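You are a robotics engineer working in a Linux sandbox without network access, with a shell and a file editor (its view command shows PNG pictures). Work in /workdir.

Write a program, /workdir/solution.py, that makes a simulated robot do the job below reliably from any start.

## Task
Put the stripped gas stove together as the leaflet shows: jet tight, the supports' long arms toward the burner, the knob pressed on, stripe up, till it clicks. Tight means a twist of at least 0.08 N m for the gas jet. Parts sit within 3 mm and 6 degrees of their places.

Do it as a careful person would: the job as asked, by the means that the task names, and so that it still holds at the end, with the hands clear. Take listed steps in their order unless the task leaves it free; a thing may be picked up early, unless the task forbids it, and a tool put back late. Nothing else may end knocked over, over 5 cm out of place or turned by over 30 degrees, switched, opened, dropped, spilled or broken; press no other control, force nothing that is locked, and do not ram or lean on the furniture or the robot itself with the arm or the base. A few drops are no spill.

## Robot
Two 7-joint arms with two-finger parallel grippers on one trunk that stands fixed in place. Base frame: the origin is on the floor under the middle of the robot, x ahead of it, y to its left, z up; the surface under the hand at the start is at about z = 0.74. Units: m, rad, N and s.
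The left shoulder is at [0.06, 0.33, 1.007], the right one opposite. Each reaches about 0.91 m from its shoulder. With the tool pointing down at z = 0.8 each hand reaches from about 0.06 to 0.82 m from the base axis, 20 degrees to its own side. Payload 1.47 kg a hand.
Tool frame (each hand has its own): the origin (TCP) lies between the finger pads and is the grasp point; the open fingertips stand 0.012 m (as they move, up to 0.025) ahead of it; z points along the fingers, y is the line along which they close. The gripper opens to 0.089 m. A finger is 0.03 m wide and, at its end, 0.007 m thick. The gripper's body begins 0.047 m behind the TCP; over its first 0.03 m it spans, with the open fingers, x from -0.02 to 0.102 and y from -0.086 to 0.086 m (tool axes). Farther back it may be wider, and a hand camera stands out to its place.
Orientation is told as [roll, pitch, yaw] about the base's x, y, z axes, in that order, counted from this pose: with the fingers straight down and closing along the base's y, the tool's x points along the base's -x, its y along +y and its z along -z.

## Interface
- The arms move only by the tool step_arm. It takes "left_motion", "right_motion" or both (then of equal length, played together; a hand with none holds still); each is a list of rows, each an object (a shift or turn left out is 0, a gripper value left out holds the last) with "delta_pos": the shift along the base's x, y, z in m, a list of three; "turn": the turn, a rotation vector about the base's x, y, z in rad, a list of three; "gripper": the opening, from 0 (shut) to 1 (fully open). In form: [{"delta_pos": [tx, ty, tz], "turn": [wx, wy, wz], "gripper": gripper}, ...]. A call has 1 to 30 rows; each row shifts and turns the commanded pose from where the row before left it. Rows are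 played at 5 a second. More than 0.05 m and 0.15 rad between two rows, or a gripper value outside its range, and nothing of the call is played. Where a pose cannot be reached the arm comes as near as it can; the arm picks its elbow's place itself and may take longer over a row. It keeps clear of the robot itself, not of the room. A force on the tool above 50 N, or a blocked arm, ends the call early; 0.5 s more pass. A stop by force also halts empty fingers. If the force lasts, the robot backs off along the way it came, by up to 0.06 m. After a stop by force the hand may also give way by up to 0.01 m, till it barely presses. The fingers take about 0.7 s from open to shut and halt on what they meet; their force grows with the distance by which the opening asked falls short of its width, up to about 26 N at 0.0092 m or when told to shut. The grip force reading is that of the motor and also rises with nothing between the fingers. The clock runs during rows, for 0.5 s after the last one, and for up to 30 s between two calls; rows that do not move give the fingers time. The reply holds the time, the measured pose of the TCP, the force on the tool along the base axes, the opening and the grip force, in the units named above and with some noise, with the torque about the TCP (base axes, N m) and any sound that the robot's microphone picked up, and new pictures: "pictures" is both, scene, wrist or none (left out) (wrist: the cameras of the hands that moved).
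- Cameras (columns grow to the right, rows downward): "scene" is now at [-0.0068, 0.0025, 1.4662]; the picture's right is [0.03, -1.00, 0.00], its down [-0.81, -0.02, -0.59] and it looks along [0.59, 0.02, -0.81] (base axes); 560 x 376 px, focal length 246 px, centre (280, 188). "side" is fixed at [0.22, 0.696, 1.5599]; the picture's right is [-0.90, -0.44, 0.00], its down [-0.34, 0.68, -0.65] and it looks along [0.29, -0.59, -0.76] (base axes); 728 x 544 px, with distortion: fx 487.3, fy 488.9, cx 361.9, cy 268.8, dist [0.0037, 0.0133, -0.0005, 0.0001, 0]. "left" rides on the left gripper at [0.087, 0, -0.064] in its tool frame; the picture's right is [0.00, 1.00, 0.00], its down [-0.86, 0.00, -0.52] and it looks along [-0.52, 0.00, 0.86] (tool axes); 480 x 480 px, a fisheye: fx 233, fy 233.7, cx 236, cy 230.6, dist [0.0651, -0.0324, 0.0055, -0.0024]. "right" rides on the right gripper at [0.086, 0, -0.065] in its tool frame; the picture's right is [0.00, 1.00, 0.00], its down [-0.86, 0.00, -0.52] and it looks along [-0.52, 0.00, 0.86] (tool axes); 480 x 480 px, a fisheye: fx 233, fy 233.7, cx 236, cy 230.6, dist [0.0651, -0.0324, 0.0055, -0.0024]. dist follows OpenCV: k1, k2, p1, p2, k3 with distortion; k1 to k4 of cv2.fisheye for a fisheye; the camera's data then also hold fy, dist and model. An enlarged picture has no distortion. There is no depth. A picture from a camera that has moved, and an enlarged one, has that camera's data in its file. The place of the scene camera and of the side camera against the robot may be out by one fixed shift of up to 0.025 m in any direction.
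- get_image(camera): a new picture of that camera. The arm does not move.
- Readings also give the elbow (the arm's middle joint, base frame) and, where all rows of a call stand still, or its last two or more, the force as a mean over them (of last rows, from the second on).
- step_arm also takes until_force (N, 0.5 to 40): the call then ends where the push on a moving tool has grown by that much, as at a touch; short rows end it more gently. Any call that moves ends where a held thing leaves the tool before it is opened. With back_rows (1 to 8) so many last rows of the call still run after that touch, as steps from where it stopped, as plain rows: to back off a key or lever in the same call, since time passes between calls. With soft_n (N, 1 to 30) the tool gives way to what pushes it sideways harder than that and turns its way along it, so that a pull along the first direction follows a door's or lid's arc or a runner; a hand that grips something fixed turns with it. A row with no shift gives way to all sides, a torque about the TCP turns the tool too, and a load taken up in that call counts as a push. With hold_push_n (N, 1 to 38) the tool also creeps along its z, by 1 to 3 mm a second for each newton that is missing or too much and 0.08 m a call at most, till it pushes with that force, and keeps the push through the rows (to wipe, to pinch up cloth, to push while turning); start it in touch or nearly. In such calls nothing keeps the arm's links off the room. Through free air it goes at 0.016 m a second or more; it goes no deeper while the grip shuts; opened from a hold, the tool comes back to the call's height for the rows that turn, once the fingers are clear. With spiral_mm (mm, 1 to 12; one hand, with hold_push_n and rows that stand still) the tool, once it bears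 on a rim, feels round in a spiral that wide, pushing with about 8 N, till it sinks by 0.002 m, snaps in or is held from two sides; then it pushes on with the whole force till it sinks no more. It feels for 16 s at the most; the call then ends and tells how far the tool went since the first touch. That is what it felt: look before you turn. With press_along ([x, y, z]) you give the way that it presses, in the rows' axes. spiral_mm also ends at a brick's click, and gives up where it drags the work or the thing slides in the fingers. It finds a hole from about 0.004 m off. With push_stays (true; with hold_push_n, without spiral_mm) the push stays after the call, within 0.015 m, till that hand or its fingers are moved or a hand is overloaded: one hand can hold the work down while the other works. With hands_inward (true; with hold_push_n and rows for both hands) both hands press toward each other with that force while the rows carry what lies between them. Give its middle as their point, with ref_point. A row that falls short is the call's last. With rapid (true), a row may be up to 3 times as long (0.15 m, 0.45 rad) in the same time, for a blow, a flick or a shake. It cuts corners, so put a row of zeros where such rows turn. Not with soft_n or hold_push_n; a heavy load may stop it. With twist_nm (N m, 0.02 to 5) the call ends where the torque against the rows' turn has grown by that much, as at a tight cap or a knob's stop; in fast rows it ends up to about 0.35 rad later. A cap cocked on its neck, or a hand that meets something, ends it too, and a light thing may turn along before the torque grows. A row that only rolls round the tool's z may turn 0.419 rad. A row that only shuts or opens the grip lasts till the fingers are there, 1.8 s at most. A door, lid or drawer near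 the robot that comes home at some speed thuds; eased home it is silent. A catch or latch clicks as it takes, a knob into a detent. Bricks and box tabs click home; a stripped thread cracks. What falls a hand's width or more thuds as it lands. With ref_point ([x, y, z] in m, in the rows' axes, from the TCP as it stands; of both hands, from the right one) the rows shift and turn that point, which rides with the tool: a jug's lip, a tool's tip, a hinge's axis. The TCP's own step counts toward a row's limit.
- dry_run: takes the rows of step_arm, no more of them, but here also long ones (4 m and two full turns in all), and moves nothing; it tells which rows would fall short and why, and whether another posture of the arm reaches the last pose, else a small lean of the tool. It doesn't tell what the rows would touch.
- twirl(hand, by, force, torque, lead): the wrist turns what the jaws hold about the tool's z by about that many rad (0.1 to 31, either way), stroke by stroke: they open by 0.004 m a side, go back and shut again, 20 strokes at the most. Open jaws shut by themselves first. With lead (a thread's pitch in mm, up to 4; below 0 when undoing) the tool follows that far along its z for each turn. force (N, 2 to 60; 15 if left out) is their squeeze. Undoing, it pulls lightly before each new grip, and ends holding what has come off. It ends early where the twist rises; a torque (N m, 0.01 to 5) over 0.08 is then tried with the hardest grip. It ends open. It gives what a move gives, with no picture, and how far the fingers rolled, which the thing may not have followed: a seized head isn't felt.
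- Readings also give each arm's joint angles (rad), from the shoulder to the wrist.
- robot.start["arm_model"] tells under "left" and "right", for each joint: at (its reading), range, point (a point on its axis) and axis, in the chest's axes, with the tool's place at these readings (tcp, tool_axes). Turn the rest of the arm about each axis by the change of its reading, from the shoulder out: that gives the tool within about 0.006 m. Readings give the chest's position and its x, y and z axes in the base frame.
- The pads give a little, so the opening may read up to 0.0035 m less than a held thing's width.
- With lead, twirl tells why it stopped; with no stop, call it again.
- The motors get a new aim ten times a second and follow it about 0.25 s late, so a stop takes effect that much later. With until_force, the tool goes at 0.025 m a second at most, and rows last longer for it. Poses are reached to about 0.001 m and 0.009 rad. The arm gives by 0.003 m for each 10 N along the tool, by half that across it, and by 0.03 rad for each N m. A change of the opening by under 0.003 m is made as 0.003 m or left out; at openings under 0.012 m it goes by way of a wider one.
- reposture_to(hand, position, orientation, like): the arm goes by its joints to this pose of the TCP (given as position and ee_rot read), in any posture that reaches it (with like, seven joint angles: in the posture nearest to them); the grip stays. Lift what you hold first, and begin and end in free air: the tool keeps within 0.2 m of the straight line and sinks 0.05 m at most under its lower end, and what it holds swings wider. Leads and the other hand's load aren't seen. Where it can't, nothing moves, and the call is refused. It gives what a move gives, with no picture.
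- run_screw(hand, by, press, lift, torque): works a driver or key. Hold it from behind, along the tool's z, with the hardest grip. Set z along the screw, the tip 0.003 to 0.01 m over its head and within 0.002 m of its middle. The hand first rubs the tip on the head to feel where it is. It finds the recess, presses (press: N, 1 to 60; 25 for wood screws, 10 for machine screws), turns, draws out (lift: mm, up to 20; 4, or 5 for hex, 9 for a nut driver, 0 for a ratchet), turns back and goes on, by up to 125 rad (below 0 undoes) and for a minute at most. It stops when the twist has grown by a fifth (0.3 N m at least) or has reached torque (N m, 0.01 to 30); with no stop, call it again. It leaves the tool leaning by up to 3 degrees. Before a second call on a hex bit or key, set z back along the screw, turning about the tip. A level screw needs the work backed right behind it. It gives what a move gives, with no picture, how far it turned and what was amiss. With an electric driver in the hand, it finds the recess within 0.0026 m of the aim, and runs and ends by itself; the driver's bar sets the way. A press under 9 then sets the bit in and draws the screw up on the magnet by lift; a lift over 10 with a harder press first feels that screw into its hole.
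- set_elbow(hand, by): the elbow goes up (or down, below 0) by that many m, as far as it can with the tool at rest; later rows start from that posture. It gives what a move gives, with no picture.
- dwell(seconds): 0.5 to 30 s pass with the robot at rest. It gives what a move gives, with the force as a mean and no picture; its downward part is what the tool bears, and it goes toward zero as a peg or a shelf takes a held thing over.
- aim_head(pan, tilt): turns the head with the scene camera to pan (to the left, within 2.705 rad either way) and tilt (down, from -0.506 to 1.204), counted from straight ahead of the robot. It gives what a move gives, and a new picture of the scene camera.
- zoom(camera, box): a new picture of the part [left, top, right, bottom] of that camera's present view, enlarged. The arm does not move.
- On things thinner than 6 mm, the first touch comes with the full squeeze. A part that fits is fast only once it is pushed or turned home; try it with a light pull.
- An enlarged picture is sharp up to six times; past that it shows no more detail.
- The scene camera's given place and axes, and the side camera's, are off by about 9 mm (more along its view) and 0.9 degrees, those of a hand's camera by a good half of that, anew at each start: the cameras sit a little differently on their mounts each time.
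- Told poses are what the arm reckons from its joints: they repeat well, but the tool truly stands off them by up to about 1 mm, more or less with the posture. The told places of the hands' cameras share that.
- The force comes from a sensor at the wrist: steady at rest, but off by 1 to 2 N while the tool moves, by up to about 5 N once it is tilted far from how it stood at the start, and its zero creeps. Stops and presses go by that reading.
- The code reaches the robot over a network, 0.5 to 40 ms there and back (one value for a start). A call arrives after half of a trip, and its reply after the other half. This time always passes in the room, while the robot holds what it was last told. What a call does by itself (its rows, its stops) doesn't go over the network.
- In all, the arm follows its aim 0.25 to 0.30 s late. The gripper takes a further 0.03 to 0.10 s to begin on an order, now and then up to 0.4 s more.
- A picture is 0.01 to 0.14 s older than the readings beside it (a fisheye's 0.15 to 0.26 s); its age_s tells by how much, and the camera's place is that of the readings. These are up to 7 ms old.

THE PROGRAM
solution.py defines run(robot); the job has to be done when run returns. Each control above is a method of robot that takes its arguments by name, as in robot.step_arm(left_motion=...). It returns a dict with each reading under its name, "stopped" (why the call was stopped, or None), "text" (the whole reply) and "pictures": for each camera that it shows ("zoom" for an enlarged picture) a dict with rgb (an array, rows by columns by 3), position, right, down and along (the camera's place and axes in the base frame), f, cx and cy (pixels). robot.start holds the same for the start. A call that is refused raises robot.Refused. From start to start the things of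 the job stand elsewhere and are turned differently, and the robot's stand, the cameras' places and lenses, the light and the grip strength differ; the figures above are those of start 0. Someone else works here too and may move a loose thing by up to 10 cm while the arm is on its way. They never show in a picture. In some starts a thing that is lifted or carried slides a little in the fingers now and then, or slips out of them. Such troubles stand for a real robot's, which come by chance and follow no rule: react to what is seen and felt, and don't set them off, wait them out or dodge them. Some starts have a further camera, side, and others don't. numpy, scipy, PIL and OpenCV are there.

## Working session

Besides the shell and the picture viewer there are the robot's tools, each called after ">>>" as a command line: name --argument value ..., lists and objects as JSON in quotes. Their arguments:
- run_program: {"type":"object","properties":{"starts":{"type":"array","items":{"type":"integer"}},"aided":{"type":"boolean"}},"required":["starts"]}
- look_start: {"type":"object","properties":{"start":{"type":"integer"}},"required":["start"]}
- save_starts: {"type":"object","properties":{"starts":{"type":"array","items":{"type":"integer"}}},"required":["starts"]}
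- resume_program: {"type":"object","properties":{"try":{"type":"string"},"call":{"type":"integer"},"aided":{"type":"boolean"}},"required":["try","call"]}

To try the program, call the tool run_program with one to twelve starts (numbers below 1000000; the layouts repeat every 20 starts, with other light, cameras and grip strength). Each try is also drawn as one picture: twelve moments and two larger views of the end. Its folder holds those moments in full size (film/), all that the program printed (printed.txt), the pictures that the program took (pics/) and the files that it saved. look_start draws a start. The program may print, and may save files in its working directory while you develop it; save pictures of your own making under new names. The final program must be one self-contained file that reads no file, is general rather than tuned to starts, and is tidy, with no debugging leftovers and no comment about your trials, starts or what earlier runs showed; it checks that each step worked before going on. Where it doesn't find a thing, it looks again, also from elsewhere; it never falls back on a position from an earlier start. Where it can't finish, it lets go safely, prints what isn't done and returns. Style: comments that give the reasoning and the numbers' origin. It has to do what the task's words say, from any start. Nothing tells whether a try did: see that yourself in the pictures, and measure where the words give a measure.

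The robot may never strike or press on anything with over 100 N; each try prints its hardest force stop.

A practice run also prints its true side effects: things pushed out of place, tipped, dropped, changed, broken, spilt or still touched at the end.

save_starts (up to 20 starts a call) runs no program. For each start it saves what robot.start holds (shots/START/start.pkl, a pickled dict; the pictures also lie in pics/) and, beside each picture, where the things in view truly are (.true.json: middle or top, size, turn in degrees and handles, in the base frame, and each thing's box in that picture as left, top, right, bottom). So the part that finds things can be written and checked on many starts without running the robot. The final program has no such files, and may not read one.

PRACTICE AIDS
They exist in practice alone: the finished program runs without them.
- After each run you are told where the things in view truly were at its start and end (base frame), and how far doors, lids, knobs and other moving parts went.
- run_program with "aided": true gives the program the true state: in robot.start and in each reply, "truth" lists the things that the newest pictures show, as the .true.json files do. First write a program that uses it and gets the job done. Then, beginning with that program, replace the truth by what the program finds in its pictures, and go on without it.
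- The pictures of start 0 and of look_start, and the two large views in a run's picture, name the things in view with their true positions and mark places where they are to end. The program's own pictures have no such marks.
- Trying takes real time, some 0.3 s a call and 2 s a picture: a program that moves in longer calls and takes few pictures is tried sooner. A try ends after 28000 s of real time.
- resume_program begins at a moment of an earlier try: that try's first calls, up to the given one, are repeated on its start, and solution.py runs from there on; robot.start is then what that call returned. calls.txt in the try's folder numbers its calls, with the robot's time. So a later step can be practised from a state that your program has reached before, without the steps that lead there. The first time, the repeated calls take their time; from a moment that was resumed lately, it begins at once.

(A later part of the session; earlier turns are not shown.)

>>> run_program --starts '[300,301,302,303,304,305,306,307,308,309]'

```text
start 300: the program ran to its end; ended at 969 s after 642 calls; force stops 0; side effects: none; picture: runs/033_start300/film.png
truly, at the start (base frame, m): stripped gas stove middle [0.498, 0.086, 0.779], turned -174.0 degrees; spark igniter middle [0.364, 0.331, 0.78], turned -95.0 degrees; drip pan middle [0.605, 0.433, 0.754], turned -88.0 degrees; burner cup middle [0.735, -0.249, 0.766], turned 24.0 degrees; burner crown middle [0.375, 0.466, 0.756], turned -95.0 degrees; burner cap middle [0.566, -0.394, 0.748], turned -78.0 degrees; canister bay cover middle [0.543, -0.129, 0.753], turned -90.0 degrees; pan support middle [0.463, -0.253, 0.775], turned -82.0 degrees; pan support middle [0.503, -0.248, 0.775],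 turned -82.0 degrees; pan support middle [0.542, -0.242, 0.775], turned -82.0 degrees; pan support middle [0.582, -0.237, 0.775], turned -82.0 degrees; gas jet middle [0.368, 0.381, 0.757], turned -95.0 degrees; gas knob middle [0.387, -0.246, 0.768], turned -70.0 degrees; knob rest middle [0.393, -0.244, 0.746], turned -70.0 degrees; support rack middle [0.523, -0.252, 0.751], turned -82.0 degrees
truly, at the end (base frame, m): stripped gas stove middle [0.498, 0.086, 0.779], turned -174.0 degrees; spark igniter middle [0.479, 0.078, 0.794], turned -147.0 degrees; drip pan middle [0.52, 0.083, 0.807], turned -174.0 degrees; burner cup middle [0.519, 0.083, 0.795], turned 16.0 degrees; burner crown middle [0.52, 0.083, 0.823], turned 149.0 degrees; burner cap middle [0.52, 0.083, 0.833], turned -68.0 degrees; canister bay cover middle [0.367, 0.067, 0.823], turned 6.0 degrees; pan support middle [0.455, 0.136, 0.823], turned 141.0 degrees; pan support middle [0.467, 0.018, 0.823], turned -129.0 degrees; pan support middle [0.585, 0.03, 0.823], turned -39.0 degrees; pan support middle [0.572, 0.149, 0.823], turned 51.0 degrees; gas jet middle [0.519, 0.082, 0.779], turned -38.0 degrees; gas knob middle [0.358, 0.214, 0.781], turned -174.0 degrees; burner parts board middle [0.37, 0.406, 0.753], turned -95.0 degrees; upper baking plate middle [0.42, -0.707, 0.766], turned -90.0 degrees; knob rest middle [0.393, -0.244, 0.746], turned -71.0 degrees
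The stove is together.

start 301: the program ran to its end; ended at 1018 s after 693 calls; force stops 0; side effects: none; picture: runs/033_start301/film.png
truly, at the start (base frame, m): stripped gas stove middle [0.481, 0.19, 0.779], turned -90.0 degrees; spark igniter middle [0.316, 0.452, 0.78], turned -87.0 degrees; drip pan middle [0.503, 0.507, 0.754], turned -90.0 degrees; burner cup middle [0.586, -0.317, 0.766], turned -8.0 degrees; burner crown middle [0.309, 0.587, 0.756], turned -87.0 degrees; burner cap middle [0.364, -0.251, 0.748], turned 148.0 degrees; canister bay cover middle [0.492, -0.045, 0.753], turned -90.0 degrees; pan support middle [0.561, -0.13, 0.775], turned -124.0 degrees; pan support middle [0.595, -0.153, 0.775], turned -124.0 degrees; pan support middle [0.628, -0.175, 0.775], turned -124.0 degrees; pan support middle [0.661, -0.197, 0.775], turned -124.0 degrees; gas jet middle [0.314, 0.502, 0.757], turned -87.0 degrees; gas knob middle [0.304, -0.147, 0.768], turned -87.0 degrees; upper baking plate middle [0.37, -0.607, 0.766], turned -90.0 degrees; small iron lower half middle [0.542, -0.755, 0.779], turned -90.0 degrees; heat cover middle [0.542, -0.45, 0.751], turned -90.0 degrees
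truly, at the end (base frame, m): stripped gas stove middle [0.479, 0.19, 0.779], turned -90.0 degrees; spark igniter middle [0.486, 0.171, 0.794], turned -130.0 degrees; drip pan middle [0.487, 0.211, 0.807], turned -90.0 degrees; burner cup middle [0.486, 0.211, 0.795], turned 61.0 degrees; burner crown middle [0.486, 0.211, 0.823], turned -143.0 degrees; burner cap middle [0.487, 0.211, 0.833], turned -158.0 degrees; canister bay cover middle [0.485, 0.058, 0.823], turned -90.0 degrees; pan support middle [0.428, 0.271, 0.823], turned 135.0 degrees; pan support middle [0.546, 0.151, 0.823], turned -46.0 degrees; pan support middle [0.427, 0.153, 0.823], turned -135.0 degrees; pan support middle [0.547, 0.27, 0.823], turned 45.0 degrees; gas jet middle [0.485, 0.211, 0.779], turned -116.0 degrees; gas knob middle [0.337, 0.065, 0.781], turned -90.0 degrees; burner parts board middle [0.312, 0.527, 0.753], turned -87.0 degrees; upper baking plate middle [0.37, -0.607, 0.766], turned -90.0 degrees; heat cover middle [0.542, -0.45, 0.751], turned -90.0 degrees
The stove is together.

start 302: the program ran to its end; ended at 1063 s after 707 calls; force stops 0; side effects: none; picture: runs/033_start302/film.png
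truly, at the start (base frame, m): stripped gas stove middle [0.481, 0.19, 0.779], turned -90.0 degrees; spark igniter middle [0.328, 0.429, 0.78], turned -98.0 degrees; drip pan middle [0.615, 0.499, 0.754], turned 85.0 degrees; burner cup middle [0.622, -0.291, 0.766], turned -5.0 degrees; burner crown middle [0.348, 0.562, 0.756], turned -98.0 degrees; burner cap middle [0.284, 0.045, 0.748], turned -56.0 degrees; canister bay cover middle [0.515, -0.051, 0.753], turned -90.0 degrees; pan support middle [0.423, -0.15, 0.775], turned -93.0 degrees; pan support middle [0.463, -0.152, 0.775], turned -93.0 degrees; pan support middle [0.503, -0.154, 0.775], turned -93.0 degrees; pan support middle [0.543, -0.157, 0.775], turned -93.0 degrees; gas jet middle [0.335, 0.478, 0.757], turned -98.0 degrees; gas knob middle [0.307, -0.164, 0.768], turned -64.0 degrees; knob rest middle [0.312, -0.162, 0.746], turned -64.0 degrees; support rack middle [0.482, -0.16, 0.751], turned -93.0 degrees
truly, at the end (base frame, m): stripped gas stove middle [0.479, 0.19, 0.779], turned -90.0 degrees; spark igniter middle [0.485, 0.17, 0.794], turned -159.0 degrees; drip pan middle [0.485, 0.211, 0.807], turned -90.0 degrees; burner cup middle [0.485, 0.212, 0.795], turned -29.0 degrees; burner crown middle [0.485, 0.212, 0.823], turned -153.0 degrees; burner cap middle [0.485, 0.212, 0.833], turned 14.0 degrees; canister bay cover middle [0.484, 0.057, 0.823], turned -90.0 degrees; pan support middle [0.545, 0.271, 0.823], turned 45.0 degrees; pan support middle [0.426, 0.152, 0.823], turned -135.0 degrees; pan support middle [0.544, 0.152, 0.823], turned -45.0 degrees; pan support middle [0.426, 0.27, 0.823], turned 135.0 degrees; gas jet middle [0.485, 0.211, 0.779], turned -102.0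 degrees; gas knob middle [0.337, 0.064, 0.781], turned -90.0 degrees; burner parts board middle [0.339, 0.503, 0.753], turned -98.0 degrees; upper baking plate middle [0.37, -0.607, 0.766], turned -90.0 degrees; heat cover middle [0.542, -0.45, 0.751], turned -90.0 degrees
Looking again: the cup slipped from the fingers.
The stove is together.

start 303: the program ran to its end; ended at 989 s after 678 calls; force stops 0; side effects: none; picture: runs/033_start303/film.png
truly, at the start (base frame, m): stripped gas stove middle [0.531, 0.14, 0.779], turned -90.0 degrees; spark igniter middle [0.388, 0.384, 0.78], turned -84.0 degrees; drip pan middle [0.59, 0.46, 0.754], turned -95.0 degrees; burner cup middle [0.699, -0.354, 0.766], turned -131.0 degrees; burner crown middle [0.373, 0.518, 0.756], turned -84.0 degrees; burner cap middle [0.436, -0.274, 0.748], turned 153.0 degrees; canister bay cover middle [0.586, -0.101, 0.753], turned 94.0 degrees; pan support middle [0.542, -0.223, 0.775], turned -90.0 degrees; pan support middle [0.582, -0.223, 0.775], turned -90.0 degrees; pan support middle [0.622, -0.223, 0.775], turned -90.0 degrees; pan support middle [0.662, -0.223, 0.775], turned -90.0 degrees; gas jet middle [0.382, 0.434, 0.757], turned -84.0 degrees; gas knob middle [0.387, -0.103, 0.768], turned -72.0 degrees; knob rest middle [0.392, -0.102, 0.746], turned -72.0 degrees; support rack middle [0.602, -0.23, 0.751], turned -90.0 degrees
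truly, at the end (base frame, m): stripped gas stove middle [0.53, 0.14, 0.779], turned -90.0 degrees; spark igniter middle [0.537, 0.12, 0.794], turned -98.0 degrees; drip pan middle [0.537, 0.161, 0.807], turned -90.0 degrees; burner cup middle [0.537, 0.161, 0.795], turned -77.0 degrees; burner crown middle [0.537, 0.161, 0.823], turned -128.0 degrees; burner cap middle [0.537, 0.16, 0.833], turned -168.0 degrees; canister bay cover middle [0.536, 0.007, 0.823], turned 90.0 degrees; pan support middle [0.477, 0.221, 0.823], turned 135.0 degrees; pan support middle [0.478, 0.102, 0.823], turned -135.0 degrees; pan support middle [0.597, 0.102, 0.823], turned -45.0 degrees; pan support middle [0.596, 0.22, 0.823], turned 45.0 degrees; gas jet middle [0.536, 0.161, 0.779], turned 137.0 degrees; gas knob middle [0.388, 0.014, 0.781], turned -90.0 degrees; burner parts board middle [0.379, 0.458, 0.753], turned -84.0 degrees; upper baking plate middle [0.42, -0.657, 0.766], turned -90.0 degrees; heat cover middle [0.592, -0.5, 0.751], turned -90.0 degrees
Looking again: the jet has moved.
The stove is together.

start 304: the program ran to its end; ended at 1163 s after 783 calls; force stops 0; side effects: none; picture: runs/033_start304/film.png
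truly, at the start (base frame, m): stripped gas stove middle [0.581, 0.136, 0.779], turned -175.0 degrees; spark igniter middle [0.521, 0.363, 0.78], turned -94.0 degrees; drip pan middle [0.727, 0.45, 0.754], turned -109.0 degrees; burner cup middle [0.631, -0.351, 0.766], turned 173.0 degrees; burner crown middle [0.53, 0.498, 0.756], turned -94.0 degrees; burner cap middle [0.606, -0.257, 0.748], turned -37.0 degrees; canister bay cover middle [0.602, -0.088, 0.753], turned -90.0 degrees; pan support middle [0.735, -0.201, 0.775], turned -111.0 degrees; pan support middle [0.773, -0.215, 0.775], turned -111.0 degrees; pan support middle [0.81, -0.229, 0.775], turned -111.0 degrees; pan support middle [0.848, -0.243, 0.775], turned -111.0 degrees; gas jet middle [0.524, 0.413, 0.757], turned -94.0 degrees; gas knob middle [0.474, -0.197, 0.768], turned -72.0 degrees; knob rest middle [0.479, -0.195, 0.746], turned -72.0 degrees; support rack middle [0.789, -0.228, 0.751], turned -111.0 degrees; heat cover middle [0.692, -0.5, 0.751], turned -90.0 degrees
truly, at the end (base frame, m): stripped gas stove middle [0.581, 0.136, 0.779], turned -175.0 degrees; spark igniter middle [0.562, 0.129, 0.794], turned -89.0 degrees; drip pan middle [0.603, 0.132, 0.807], turned -175.0 degrees; burner cup middle [0.602, 0.132, 0.795], turned 176.0 degrees; burner crown middle [0.602, 0.132, 0.823], turned -82.0 degrees; burner cap middle [0.603, 0.132, 0.833], turned -39.0 degrees; canister bay cover middle [0.449, 0.118, 0.823], turned 5.0 degrees; pan support middle [0.539, 0.186, 0.823], turned 140.0 degrees; pan support middle [0.657, 0.196, 0.823], turned 50.0 degrees; pan support middle [0.549, 0.068, 0.823], turned -130.0 degrees; pan support middle [0.667, 0.078, 0.823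], turned -40.0 degrees; gas jet middle [0.603, 0.132, 0.779], turned -39.0 degrees; gas knob middle [0.444, 0.268, 0.781], turned -175.0 degrees; burner parts board middle [0.526, 0.438, 0.753], turned -94.0 degrees; upper baking plate middle [0.52, -0.657, 0.766], turned -90.0 degrees
Looking again: the drip pan isn't as it was.
The stove is together.

start 305: the program ran to its end; ended at 982 s after 679 calls; force stops 0; side effects: none; picture: runs/033_start305/film.png
truly, at the start (base frame, m): stripped gas stove middle [0.481, 0.19, 0.779], turned -90.0 degrees; spark igniter middle [0.321, 0.421, 0.78], turned -88.0 degrees; drip pan middle [0.537, 0.508, 0.754], turned -10.0 degrees; burner cup middle [0.678, 0.066, 0.766], turned 93.0 degrees; burner crown middle [0.316, 0.556, 0.756], turned -88.0 degrees; burner cap middle [0.325, -0.023, 0.748], turned 88.0 degrees; canister bay cover middle [0.517, -0.048, 0.753], turned -94.0 degrees; pan support middle [0.566, -0.155, 0.775], turned -106.0 degrees; pan support middle [0.604, -0.166, 0.775], turned -106.0 degrees; pan support middle [0.643, -0.178, 0.775], turned -106.0 degrees; pan support middle [0.681, -0.189, 0.775], turned -106.0 degrees; gas jet middle [0.319, 0.471, 0.757], turned -88.0 degrees; gas knob middle [0.438, -0.153, 0.768], turned -76.0 degrees; knob rest middle [0.443, -0.151, 0.746], turned -76.0 degrees; support rack middle [0.621, -0.179, 0.751], turned -106.0 degrees; heat cover middle [0.542, -0.45, 0.751], turned -90.0 degrees
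truly, at the end (base frame, m): stripped gas stove middle [0.48, 0.19, 0.779], turned -90.0 degrees; spark igniter middle [0.486, 0.17, 0.794], turned -117.0 degrees; drip pan middle [0.486, 0.211, 0.807], turned -90.0 degrees; burner cup middle [0.486, 0.212, 0.795], turned 48.0 degrees; burner crown middle [0.486, 0.212, 0.823], turned -137.0 degrees; burner cap middle [0.487, 0.212, 0.833], turned 133.0 degrees; canister bay cover middle [0.485, 0.057, 0.823], turned -90.0 degrees; pan support middle [0.426, 0.27, 0.823], turned 135.0 degrees; pan support middle [0.426, 0.152, 0.823], turned -135.0 degrees; pan support middle [0.545, 0.271, 0.823], turned 45.0 degrees; pan support middle [0.545, 0.152, 0.823], turned -45.0 degrees; gas jet middle [0.486, 0.211, 0.779], turned -104.0 degrees; gas knob middle [0.337, 0.064, 0.781], turned -90.0 degrees; burner parts board middle [0.318, 0.496, 0.753], turned -88.0 degrees; upper baking plate middle [0.37, -0.607, 0.766], turned -90.0 degrees; heat cover middle [0.542, -0.45, 0.751], turned -90.0 degrees
Looking again: the drip pan isn't as it was.
The stove is together.

start 306: the program ran to its end; ended at 987 s after 682 calls; force stops 0; side effects: none; picture: runs/033_start306/film.png
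truly, at the start (base frame, m): stripped gas stove middle [0.531, 0.24, 0.779], turned -90.0 degrees; spark igniter middle [0.363, 0.484, 0.78], turned -92.0 degrees; drip pan middle [0.579, 0.555, 0.754], turned -80.0 degrees; burner cup middle [0.735, -0.042, 0.766], turned 1.0 degrees; burner crown middle [0.368, 0.619, 0.756], turned -92.0 degrees; burner cap middle [0.452, -0.252, 0.748], turned 130.0 degrees; canister bay cover middle [0.542, 0.005, 0.753], turned -90.0 degrees; pan support middle [0.606, -0.165, 0.775], turned -83.0 degrees; pan support middle [0.646, -0.16, 0.775], turned -83.0 degrees; pan support middle [0.686, -0.156, 0.775], turned -83.0 degrees; pan support middle [0.726, -0.151, 0.775], turned -83.0 degrees; gas jet middle [0.365, 0.534, 0.757], turned -92.0 degrees; gas knob middle [0.416, -0.086, 0.768], turned -98.0 degrees; knob rest middle [0.421, -0.087, 0.746], turned -98.0 degrees; support rack middle [0.667, -0.165, 0.751], turned -83.0 degrees; heat cover middle [0.592, -0.4, 0.751], turned -90.0 degrees
truly, at the end (base frame, m): stripped gas stove middle [0.53, 0.24, 0.779], turned -90.0 degrees; spark igniter middle [0.535, 0.22, 0.794], turned -107.0 degrees; drip pan middle [0.536, 0.261, 0.807], turned -90.0 degrees; burner cup middle [0.536, 0.262, 0.795], turned 14.0 degrees; burner crown middle [0.536, 0.263, 0.823], turned -145.0 degrees; burner cap middle [0.536, 0.262, 0.833], turned 156.0 degrees; canister bay cover middle [0.535, 0.109, 0.823], turned -90.0 degrees; pan support middle [0.476, 0.321, 0.823], turned 135.0 degrees; pan support middle [0.596, 0.321, 0.823], turned 45.0 degrees; pan support middle [0.477, 0.203, 0.823], turned -135.0 degrees; pan support middle [0.596, 0.202, 0.823], turned -45.0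 degrees; gas jet middle [0.536, 0.261, 0.779], turned -104.0 degrees; gas knob middle [0.388, 0.114, 0.781], turned -90.0 degrees; burner parts board middle [0.366, 0.559, 0.753], turned -92.0 degrees; upper baking plate middle [0.42, -0.557, 0.766], turned -90.0 degrees; heat cover middle [0.592, -0.4, 0.751], turned -90.0 degrees
Looking again: the cap has moved.
The stove is together.

start 307: the program ran to its end; ended at 912 s after 635 calls; force stops 1, the hardest at 50 N; side effects: none; picture: runs/033_start307/film.png
truly, at the start (base frame, m): stripped gas stove middle [0.481, 0.19, 0.779], turned -90.0 degrees; spark igniter middle [0.334, 0.415, 0.78], turned -90.0 degrees; drip pan middle [0.527, 0.496, 0.754], turned -88.0 degrees; burner cup middle [0.354, -0.287, 0.766], turned 6.0 degrees; burner crown middle [0.334, 0.55, 0.756], turned -90.0 degrees; burner cap middle [0.454, -0.229, 0.748], turned -163.0 degrees; canister bay cover middle [0.699, -0.061, 0.753], turned -90.0 degrees; pan support middle [0.533, -0.192, 0.775], turned -86.0 degrees; pan support middle [0.573, -0.189, 0.775], turned -86.0 degrees; pan support middle [0.613, -0.186, 0.775], turned -86.0 degrees; pan support middle [0.653, -0.183, 0.775], turned -86.0 degrees; gas jet middle [0.334, 0.465, 0.757], turned -90.0 degrees; gas knob middle [0.347, -0.158, 0.768], turned -108.0 degrees; knob rest middle [0.352, -0.16, 0.746], turned -108.0 degrees; support rack middle [0.594, -0.195, 0.751], turned -86.0 degrees; heat cover middle [0.542, -0.45, 0.751], turned -90.0 degrees
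truly, at the end (base frame, m): stripped gas stove middle [0.48, 0.19, 0.779], turned -90.0 degrees; spark igniter middle [0.485, 0.17, 0.794], turned -119.0 degrees; drip pan middle [0.485, 0.211, 0.807], turned -90.0 degrees; burner cup middle [0.486, 0.211, 0.795], turned 51.0 degrees; burner crown middle [0.485, 0.211, 0.823], turned -134.0 degrees; burner cap middle [0.486, 0.211, 0.833], turned -119.0 degrees; canister bay cover middle [0.485, 0.059, 0.823], turned -90.0 degrees; pan support middle [0.425, 0.271, 0.823], turned 135.0 degrees; pan support middle [0.545, 0.271, 0.823], turned 45.0 degrees; pan support middle [0.426, 0.152, 0.823], turned -135.0 degrees; pan support middle [0.546, 0.152, 0.823], turned -45.0 degrees; gas jet middle [0.486, 0.211, 0.779], turned -92.0 degrees; gas knob middle [0.337, 0.064, 0.781], turned -90.0 degrees; burner parts board middle [0.334, 0.49, 0.753], turned -90.0 degrees; upper baking plate middle [0.37, -0.607, 0.766], turned -90.0 degrees; heat cover middle [0.542, -0.45, 0.751], turned -90.0 degrees
The stove is together.

start 308: the program ran to its end; ended at 1074 s after 724 calls; force stops 0; side effects: none; picture: runs/033_start308/film.png
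truly, at the start (base frame, m): stripped gas stove middle [0.481, 0.14, 0.779], turned -90.0 degrees; spark igniter middle [0.333, 0.395, 0.78], turned -88.0 degrees; drip pan middle [0.551, 0.458, 0.754], turned -86.0 degrees; burner cup middle [0.497, -0.333, 0.766], turned -23.0 degrees; burner crown middle [0.329, 0.53, 0.756], turned -88.0 degrees; burner cap middle [0.378, -0.311, 0.748], turned 163.0 degrees; canister bay cover middle [0.521, -0.107, 0.753], turned -90.0 degrees; pan support middle [0.524, -0.204, 0.775], turned -99.0 degrees; pan support middle [0.564, -0.21, 0.775], turned -99.0 degrees; pan support middle [0.603, -0.217, 0.775], turned -99.0 degrees; pan support middle [0.643, -0.223, 0.775], turned -99.0 degrees; gas jet middle [0.331, 0.445, 0.757], turned -88.0 degrees; gas knob middle [0.309, -0.116, 0.768], turned -86.0 degrees; knob rest middle [0.314, -0.116, 0.746], turned -86.0 degrees; support rack middle [0.583, -0.22, 0.751], turned -99.0 degrees; leaflet middle [0.787, 0.172, 0.873], turned -90.0 degrees
truly, at the end (base frame, m): stripped gas stove middle [0.48, 0.14, 0.779], turned -90.0 degrees; spark igniter middle [0.486, 0.121, 0.794], turned -103.0 degrees; drip pan middle [0.486, 0.161, 0.807], turned -90.0 degrees; burner cup middle [0.486, 0.161, 0.795], turned 22.0 degrees; burner crown middle [0.486, 0.16, 0.823], turned -140.0 degrees; burner cap middle [0.486, 0.16, 0.833], turned -144.0 degrees; canister bay cover middle [0.485, 0.008, 0.823], turned -90.0 degrees; pan support middle [0.427, 0.22, 0.823], turned 135.0 degrees; pan support middle [0.427, 0.102, 0.823], turned -135.0 degrees; pan support middle [0.546, 0.102, 0.823], turned -45.0 degrees; pan support middle [0.545, 0.221, 0.823], turned 45.0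 degrees; gas jet middle [0.486, 0.161, 0.779], turned -14.0 degrees; gas knob middle [0.338, 0.014, 0.781], turned -90.0 degrees; burner parts board middle [0.331, 0.47, 0.753], turned -88.0 degrees; upper baking plate middle [0.37, -0.657, 0.766], turned -90.0 degrees; heat cover middle [0.542, -0.5, 0.751], turned -90.0 degrees
Looking again: the fingers met something on their way to the jet.
Looking again: no hand can bring the jet from there to its place.
The stove is together.

start 309: the program ran to its end; ended at 1091 s after 732 calls; force stops 0; side effects: none; picture: runs/033_start309/film.png
truly, at the start (base frame, m): stripped gas stove middle [0.581, 0.19, 0.779], turned -90.0 degrees; spark igniter middle [0.418, 0.434, 0.78], turned -88.0 degrees; drip pan middle [0.624, 0.499, 0.754], turned 91.0 degrees; burner cup middle [0.422, -0.309, 0.766], turned -159.0 degrees; burner crown middle [0.412, 0.569, 0.756], turned -88.0 degrees; burner cap middle [0.479, -0.201, 0.748], turned 129.0 degrees; canister bay cover middle [0.658, -0.039, 0.753], turned -88.0 degrees; pan support middle [0.632, -0.163, 0.775], turned -98.0 degrees; pan support middle [0.671, -0.168, 0.775], turned -98.0 degrees; pan support middle [0.711, -0.174, 0.775], turned -98.0 degrees; pan support middle [0.751, -0.179, 0.775], turned -98.0 degrees; gas jet middle [0.416, 0.484, 0.757], turned -88.0 degrees; gas knob middle [0.42, -0.062, 0.768], turned -82.0 degrees; knob rest middle [0.426, -0.062, 0.746], turned -82.0 degrees; support rack middle [0.69, -0.178, 0.751], turned -98.0 degrees
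truly, at the end (base frame, m): stripped gas stove middle [0.581, 0.19, 0.779], turned -90.0 degrees; spark igniter middle [0.587, 0.17, 0.794], turned -120.0 degrees; drip pan middle [0.586, 0.211, 0.807], turned -90.0 degrees; burner cup middle [0.587, 0.211, 0.795], turned 159.0 degrees; burner crown middle [0.586, 0.211, 0.823], turned -136.0 degrees; burner cap middle [0.587, 0.211, 0.833], turned 175.0 degrees; canister bay cover middle [0.586, 0.058, 0.823], turned -90.0 degrees; pan support middle [0.527, 0.27, 0.823], turned 135.0 degrees; pan support middle [0.646, 0.27, 0.823], turned 45.0 degrees; pan support middle [0.527, 0.152, 0.823], turned -135.0 degrees; pan support middle [0.646, 0.152, 0.823], turned -45.0 degrees; gas jet middle [0.587, 0.211, 0.779], turned -117.0 degrees; gas knob middle [0.439, 0.064, 0.781], turned -90.0 degrees; burner parts board middle [0.415, 0.509, 0.753], turned -88.0 degrees; upper baking plate middle [0.47, -0.607, 0.766], turned -90.0 degrees
The stove is together.
```

```bash
cd /workdir; ls runs | tail -15; cmp solution.py runs/033_start300/solution.py && echo same; cat runs/033_start307/printed.txt; grep -n -i "stop" runs/033_start307/calls.txt | head -40
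```

```text
031_start4016
032_start4016
032_start6001
032_start7012
032_start8018
033_start300
033_start301
033_start302
033_start303
033_start304
033_start305
033_start306
033_start307
033_start308
033_start309
same
The stove is together.
```

View /workdir/runs/033_start307/film.png

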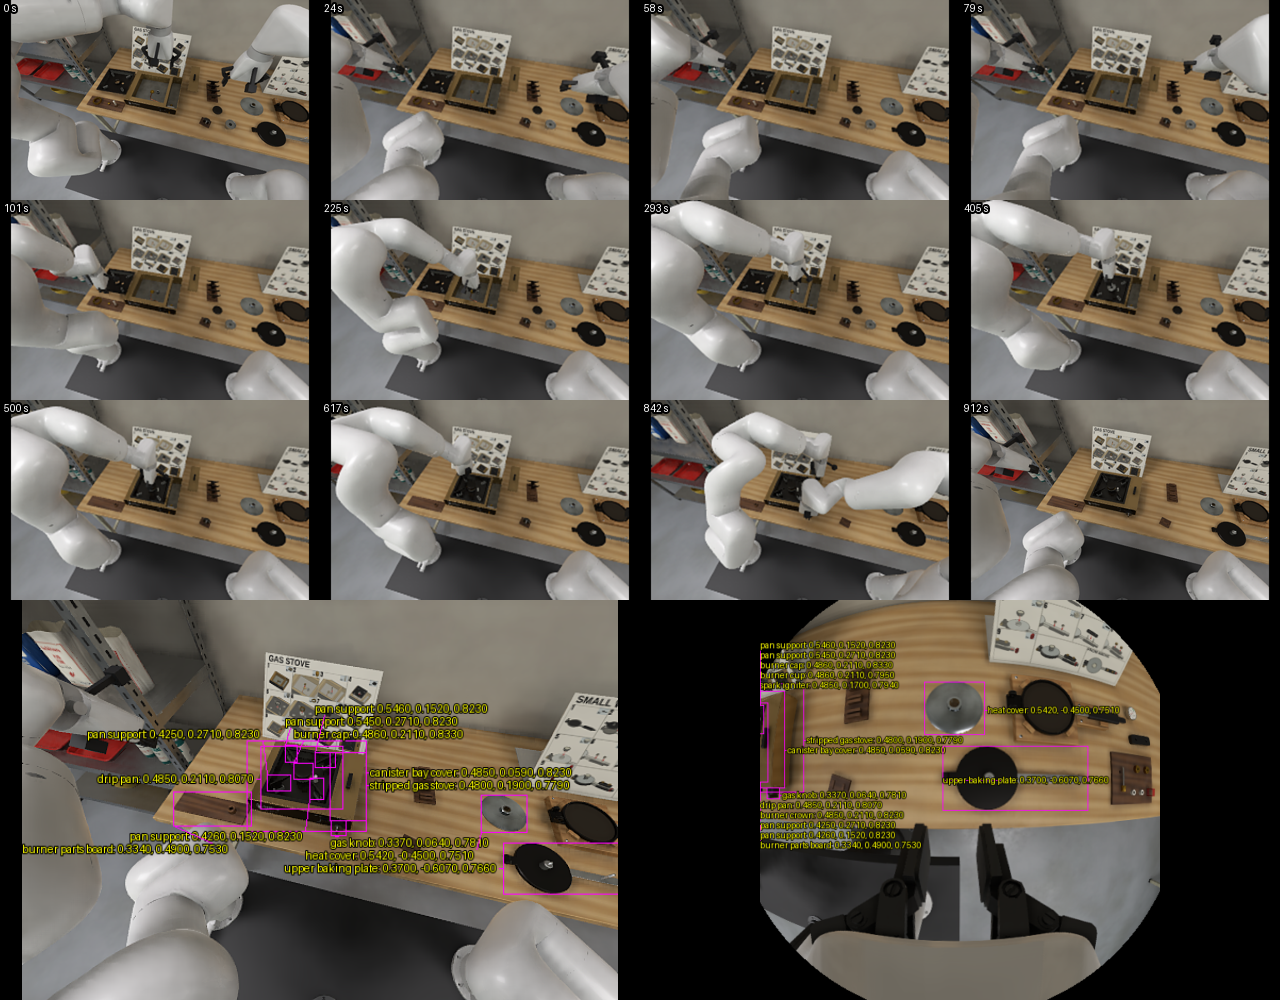

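```bash
cd /workdir; ls runs/033_start307 runs/033_start307/film | head -50; wc -l runs/033_start307/calls.txt; head -30 runs/033_start307/calls.txt | cut -c1-220; cat dev/mkdev.sh dev/f.sh
```

```text
runs/033_start307:
calls.txt
film
film.png
pics
printed.txt
solution.py

runs/033_start307/film:
00_0s.png
01_24s.png
02_58s.png
03_79s.png
04_101s.png
05_225s.png
06_293s.png
07_405s.png
08_500s.png
09_617s.png
10_842s.png
11_912s.png
635 runs/033_start307/calls.txt
1 3.2 s reposture_to
2 6.1 s reposture_to
3 6.9 s step_arm
4 6.9 s zoom
5 7.0 s zoom
6 9.2 s step_arm
7 11.0 s reposture_to
8 11.8 s step_arm
9 12.8 s dwell
10 12.8 s zoom
11 12.9 s zoom
12 14.1 s step_arm
13 14.1 s zoom
14 14.1 s zoom
15 16.5 s step_arm
16 18.3 s reposture_to
17 19.1 s step_arm
18 20.1 s dwell
19 22.4 s step_arm
20 24.2 s reposture_to
21 25.0 s step_arm
22 26.0 s dwell
23 26.1 s zoom
24 26.1 s zoom
25 28.7 s step_arm
26 30.5 s reposture_to
27 31.3 s step_arm
28 32.3 s dwell
29 35.8 s step_arm
30 38.0 s reposture_to
#!/bin/bash
/workdir/dev/mk.sh src/f_job.py dev/h2.py dev/h.py dev/j2.py "$@"
f () 
{ 
    cut -c1-${W:-200} runs/$1/log.txt | grep -v "reposture\|     now\|step_arm\|vantage\|twirl\|  lean\|END\|travel.*1080\|travel.*1079\|_PAN 0.[89]\|_STOVE 0.[89]" | awk -F'[][ ]' -v a=$2 -v b=$3 '$2>=a && $2<=b'
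}
```

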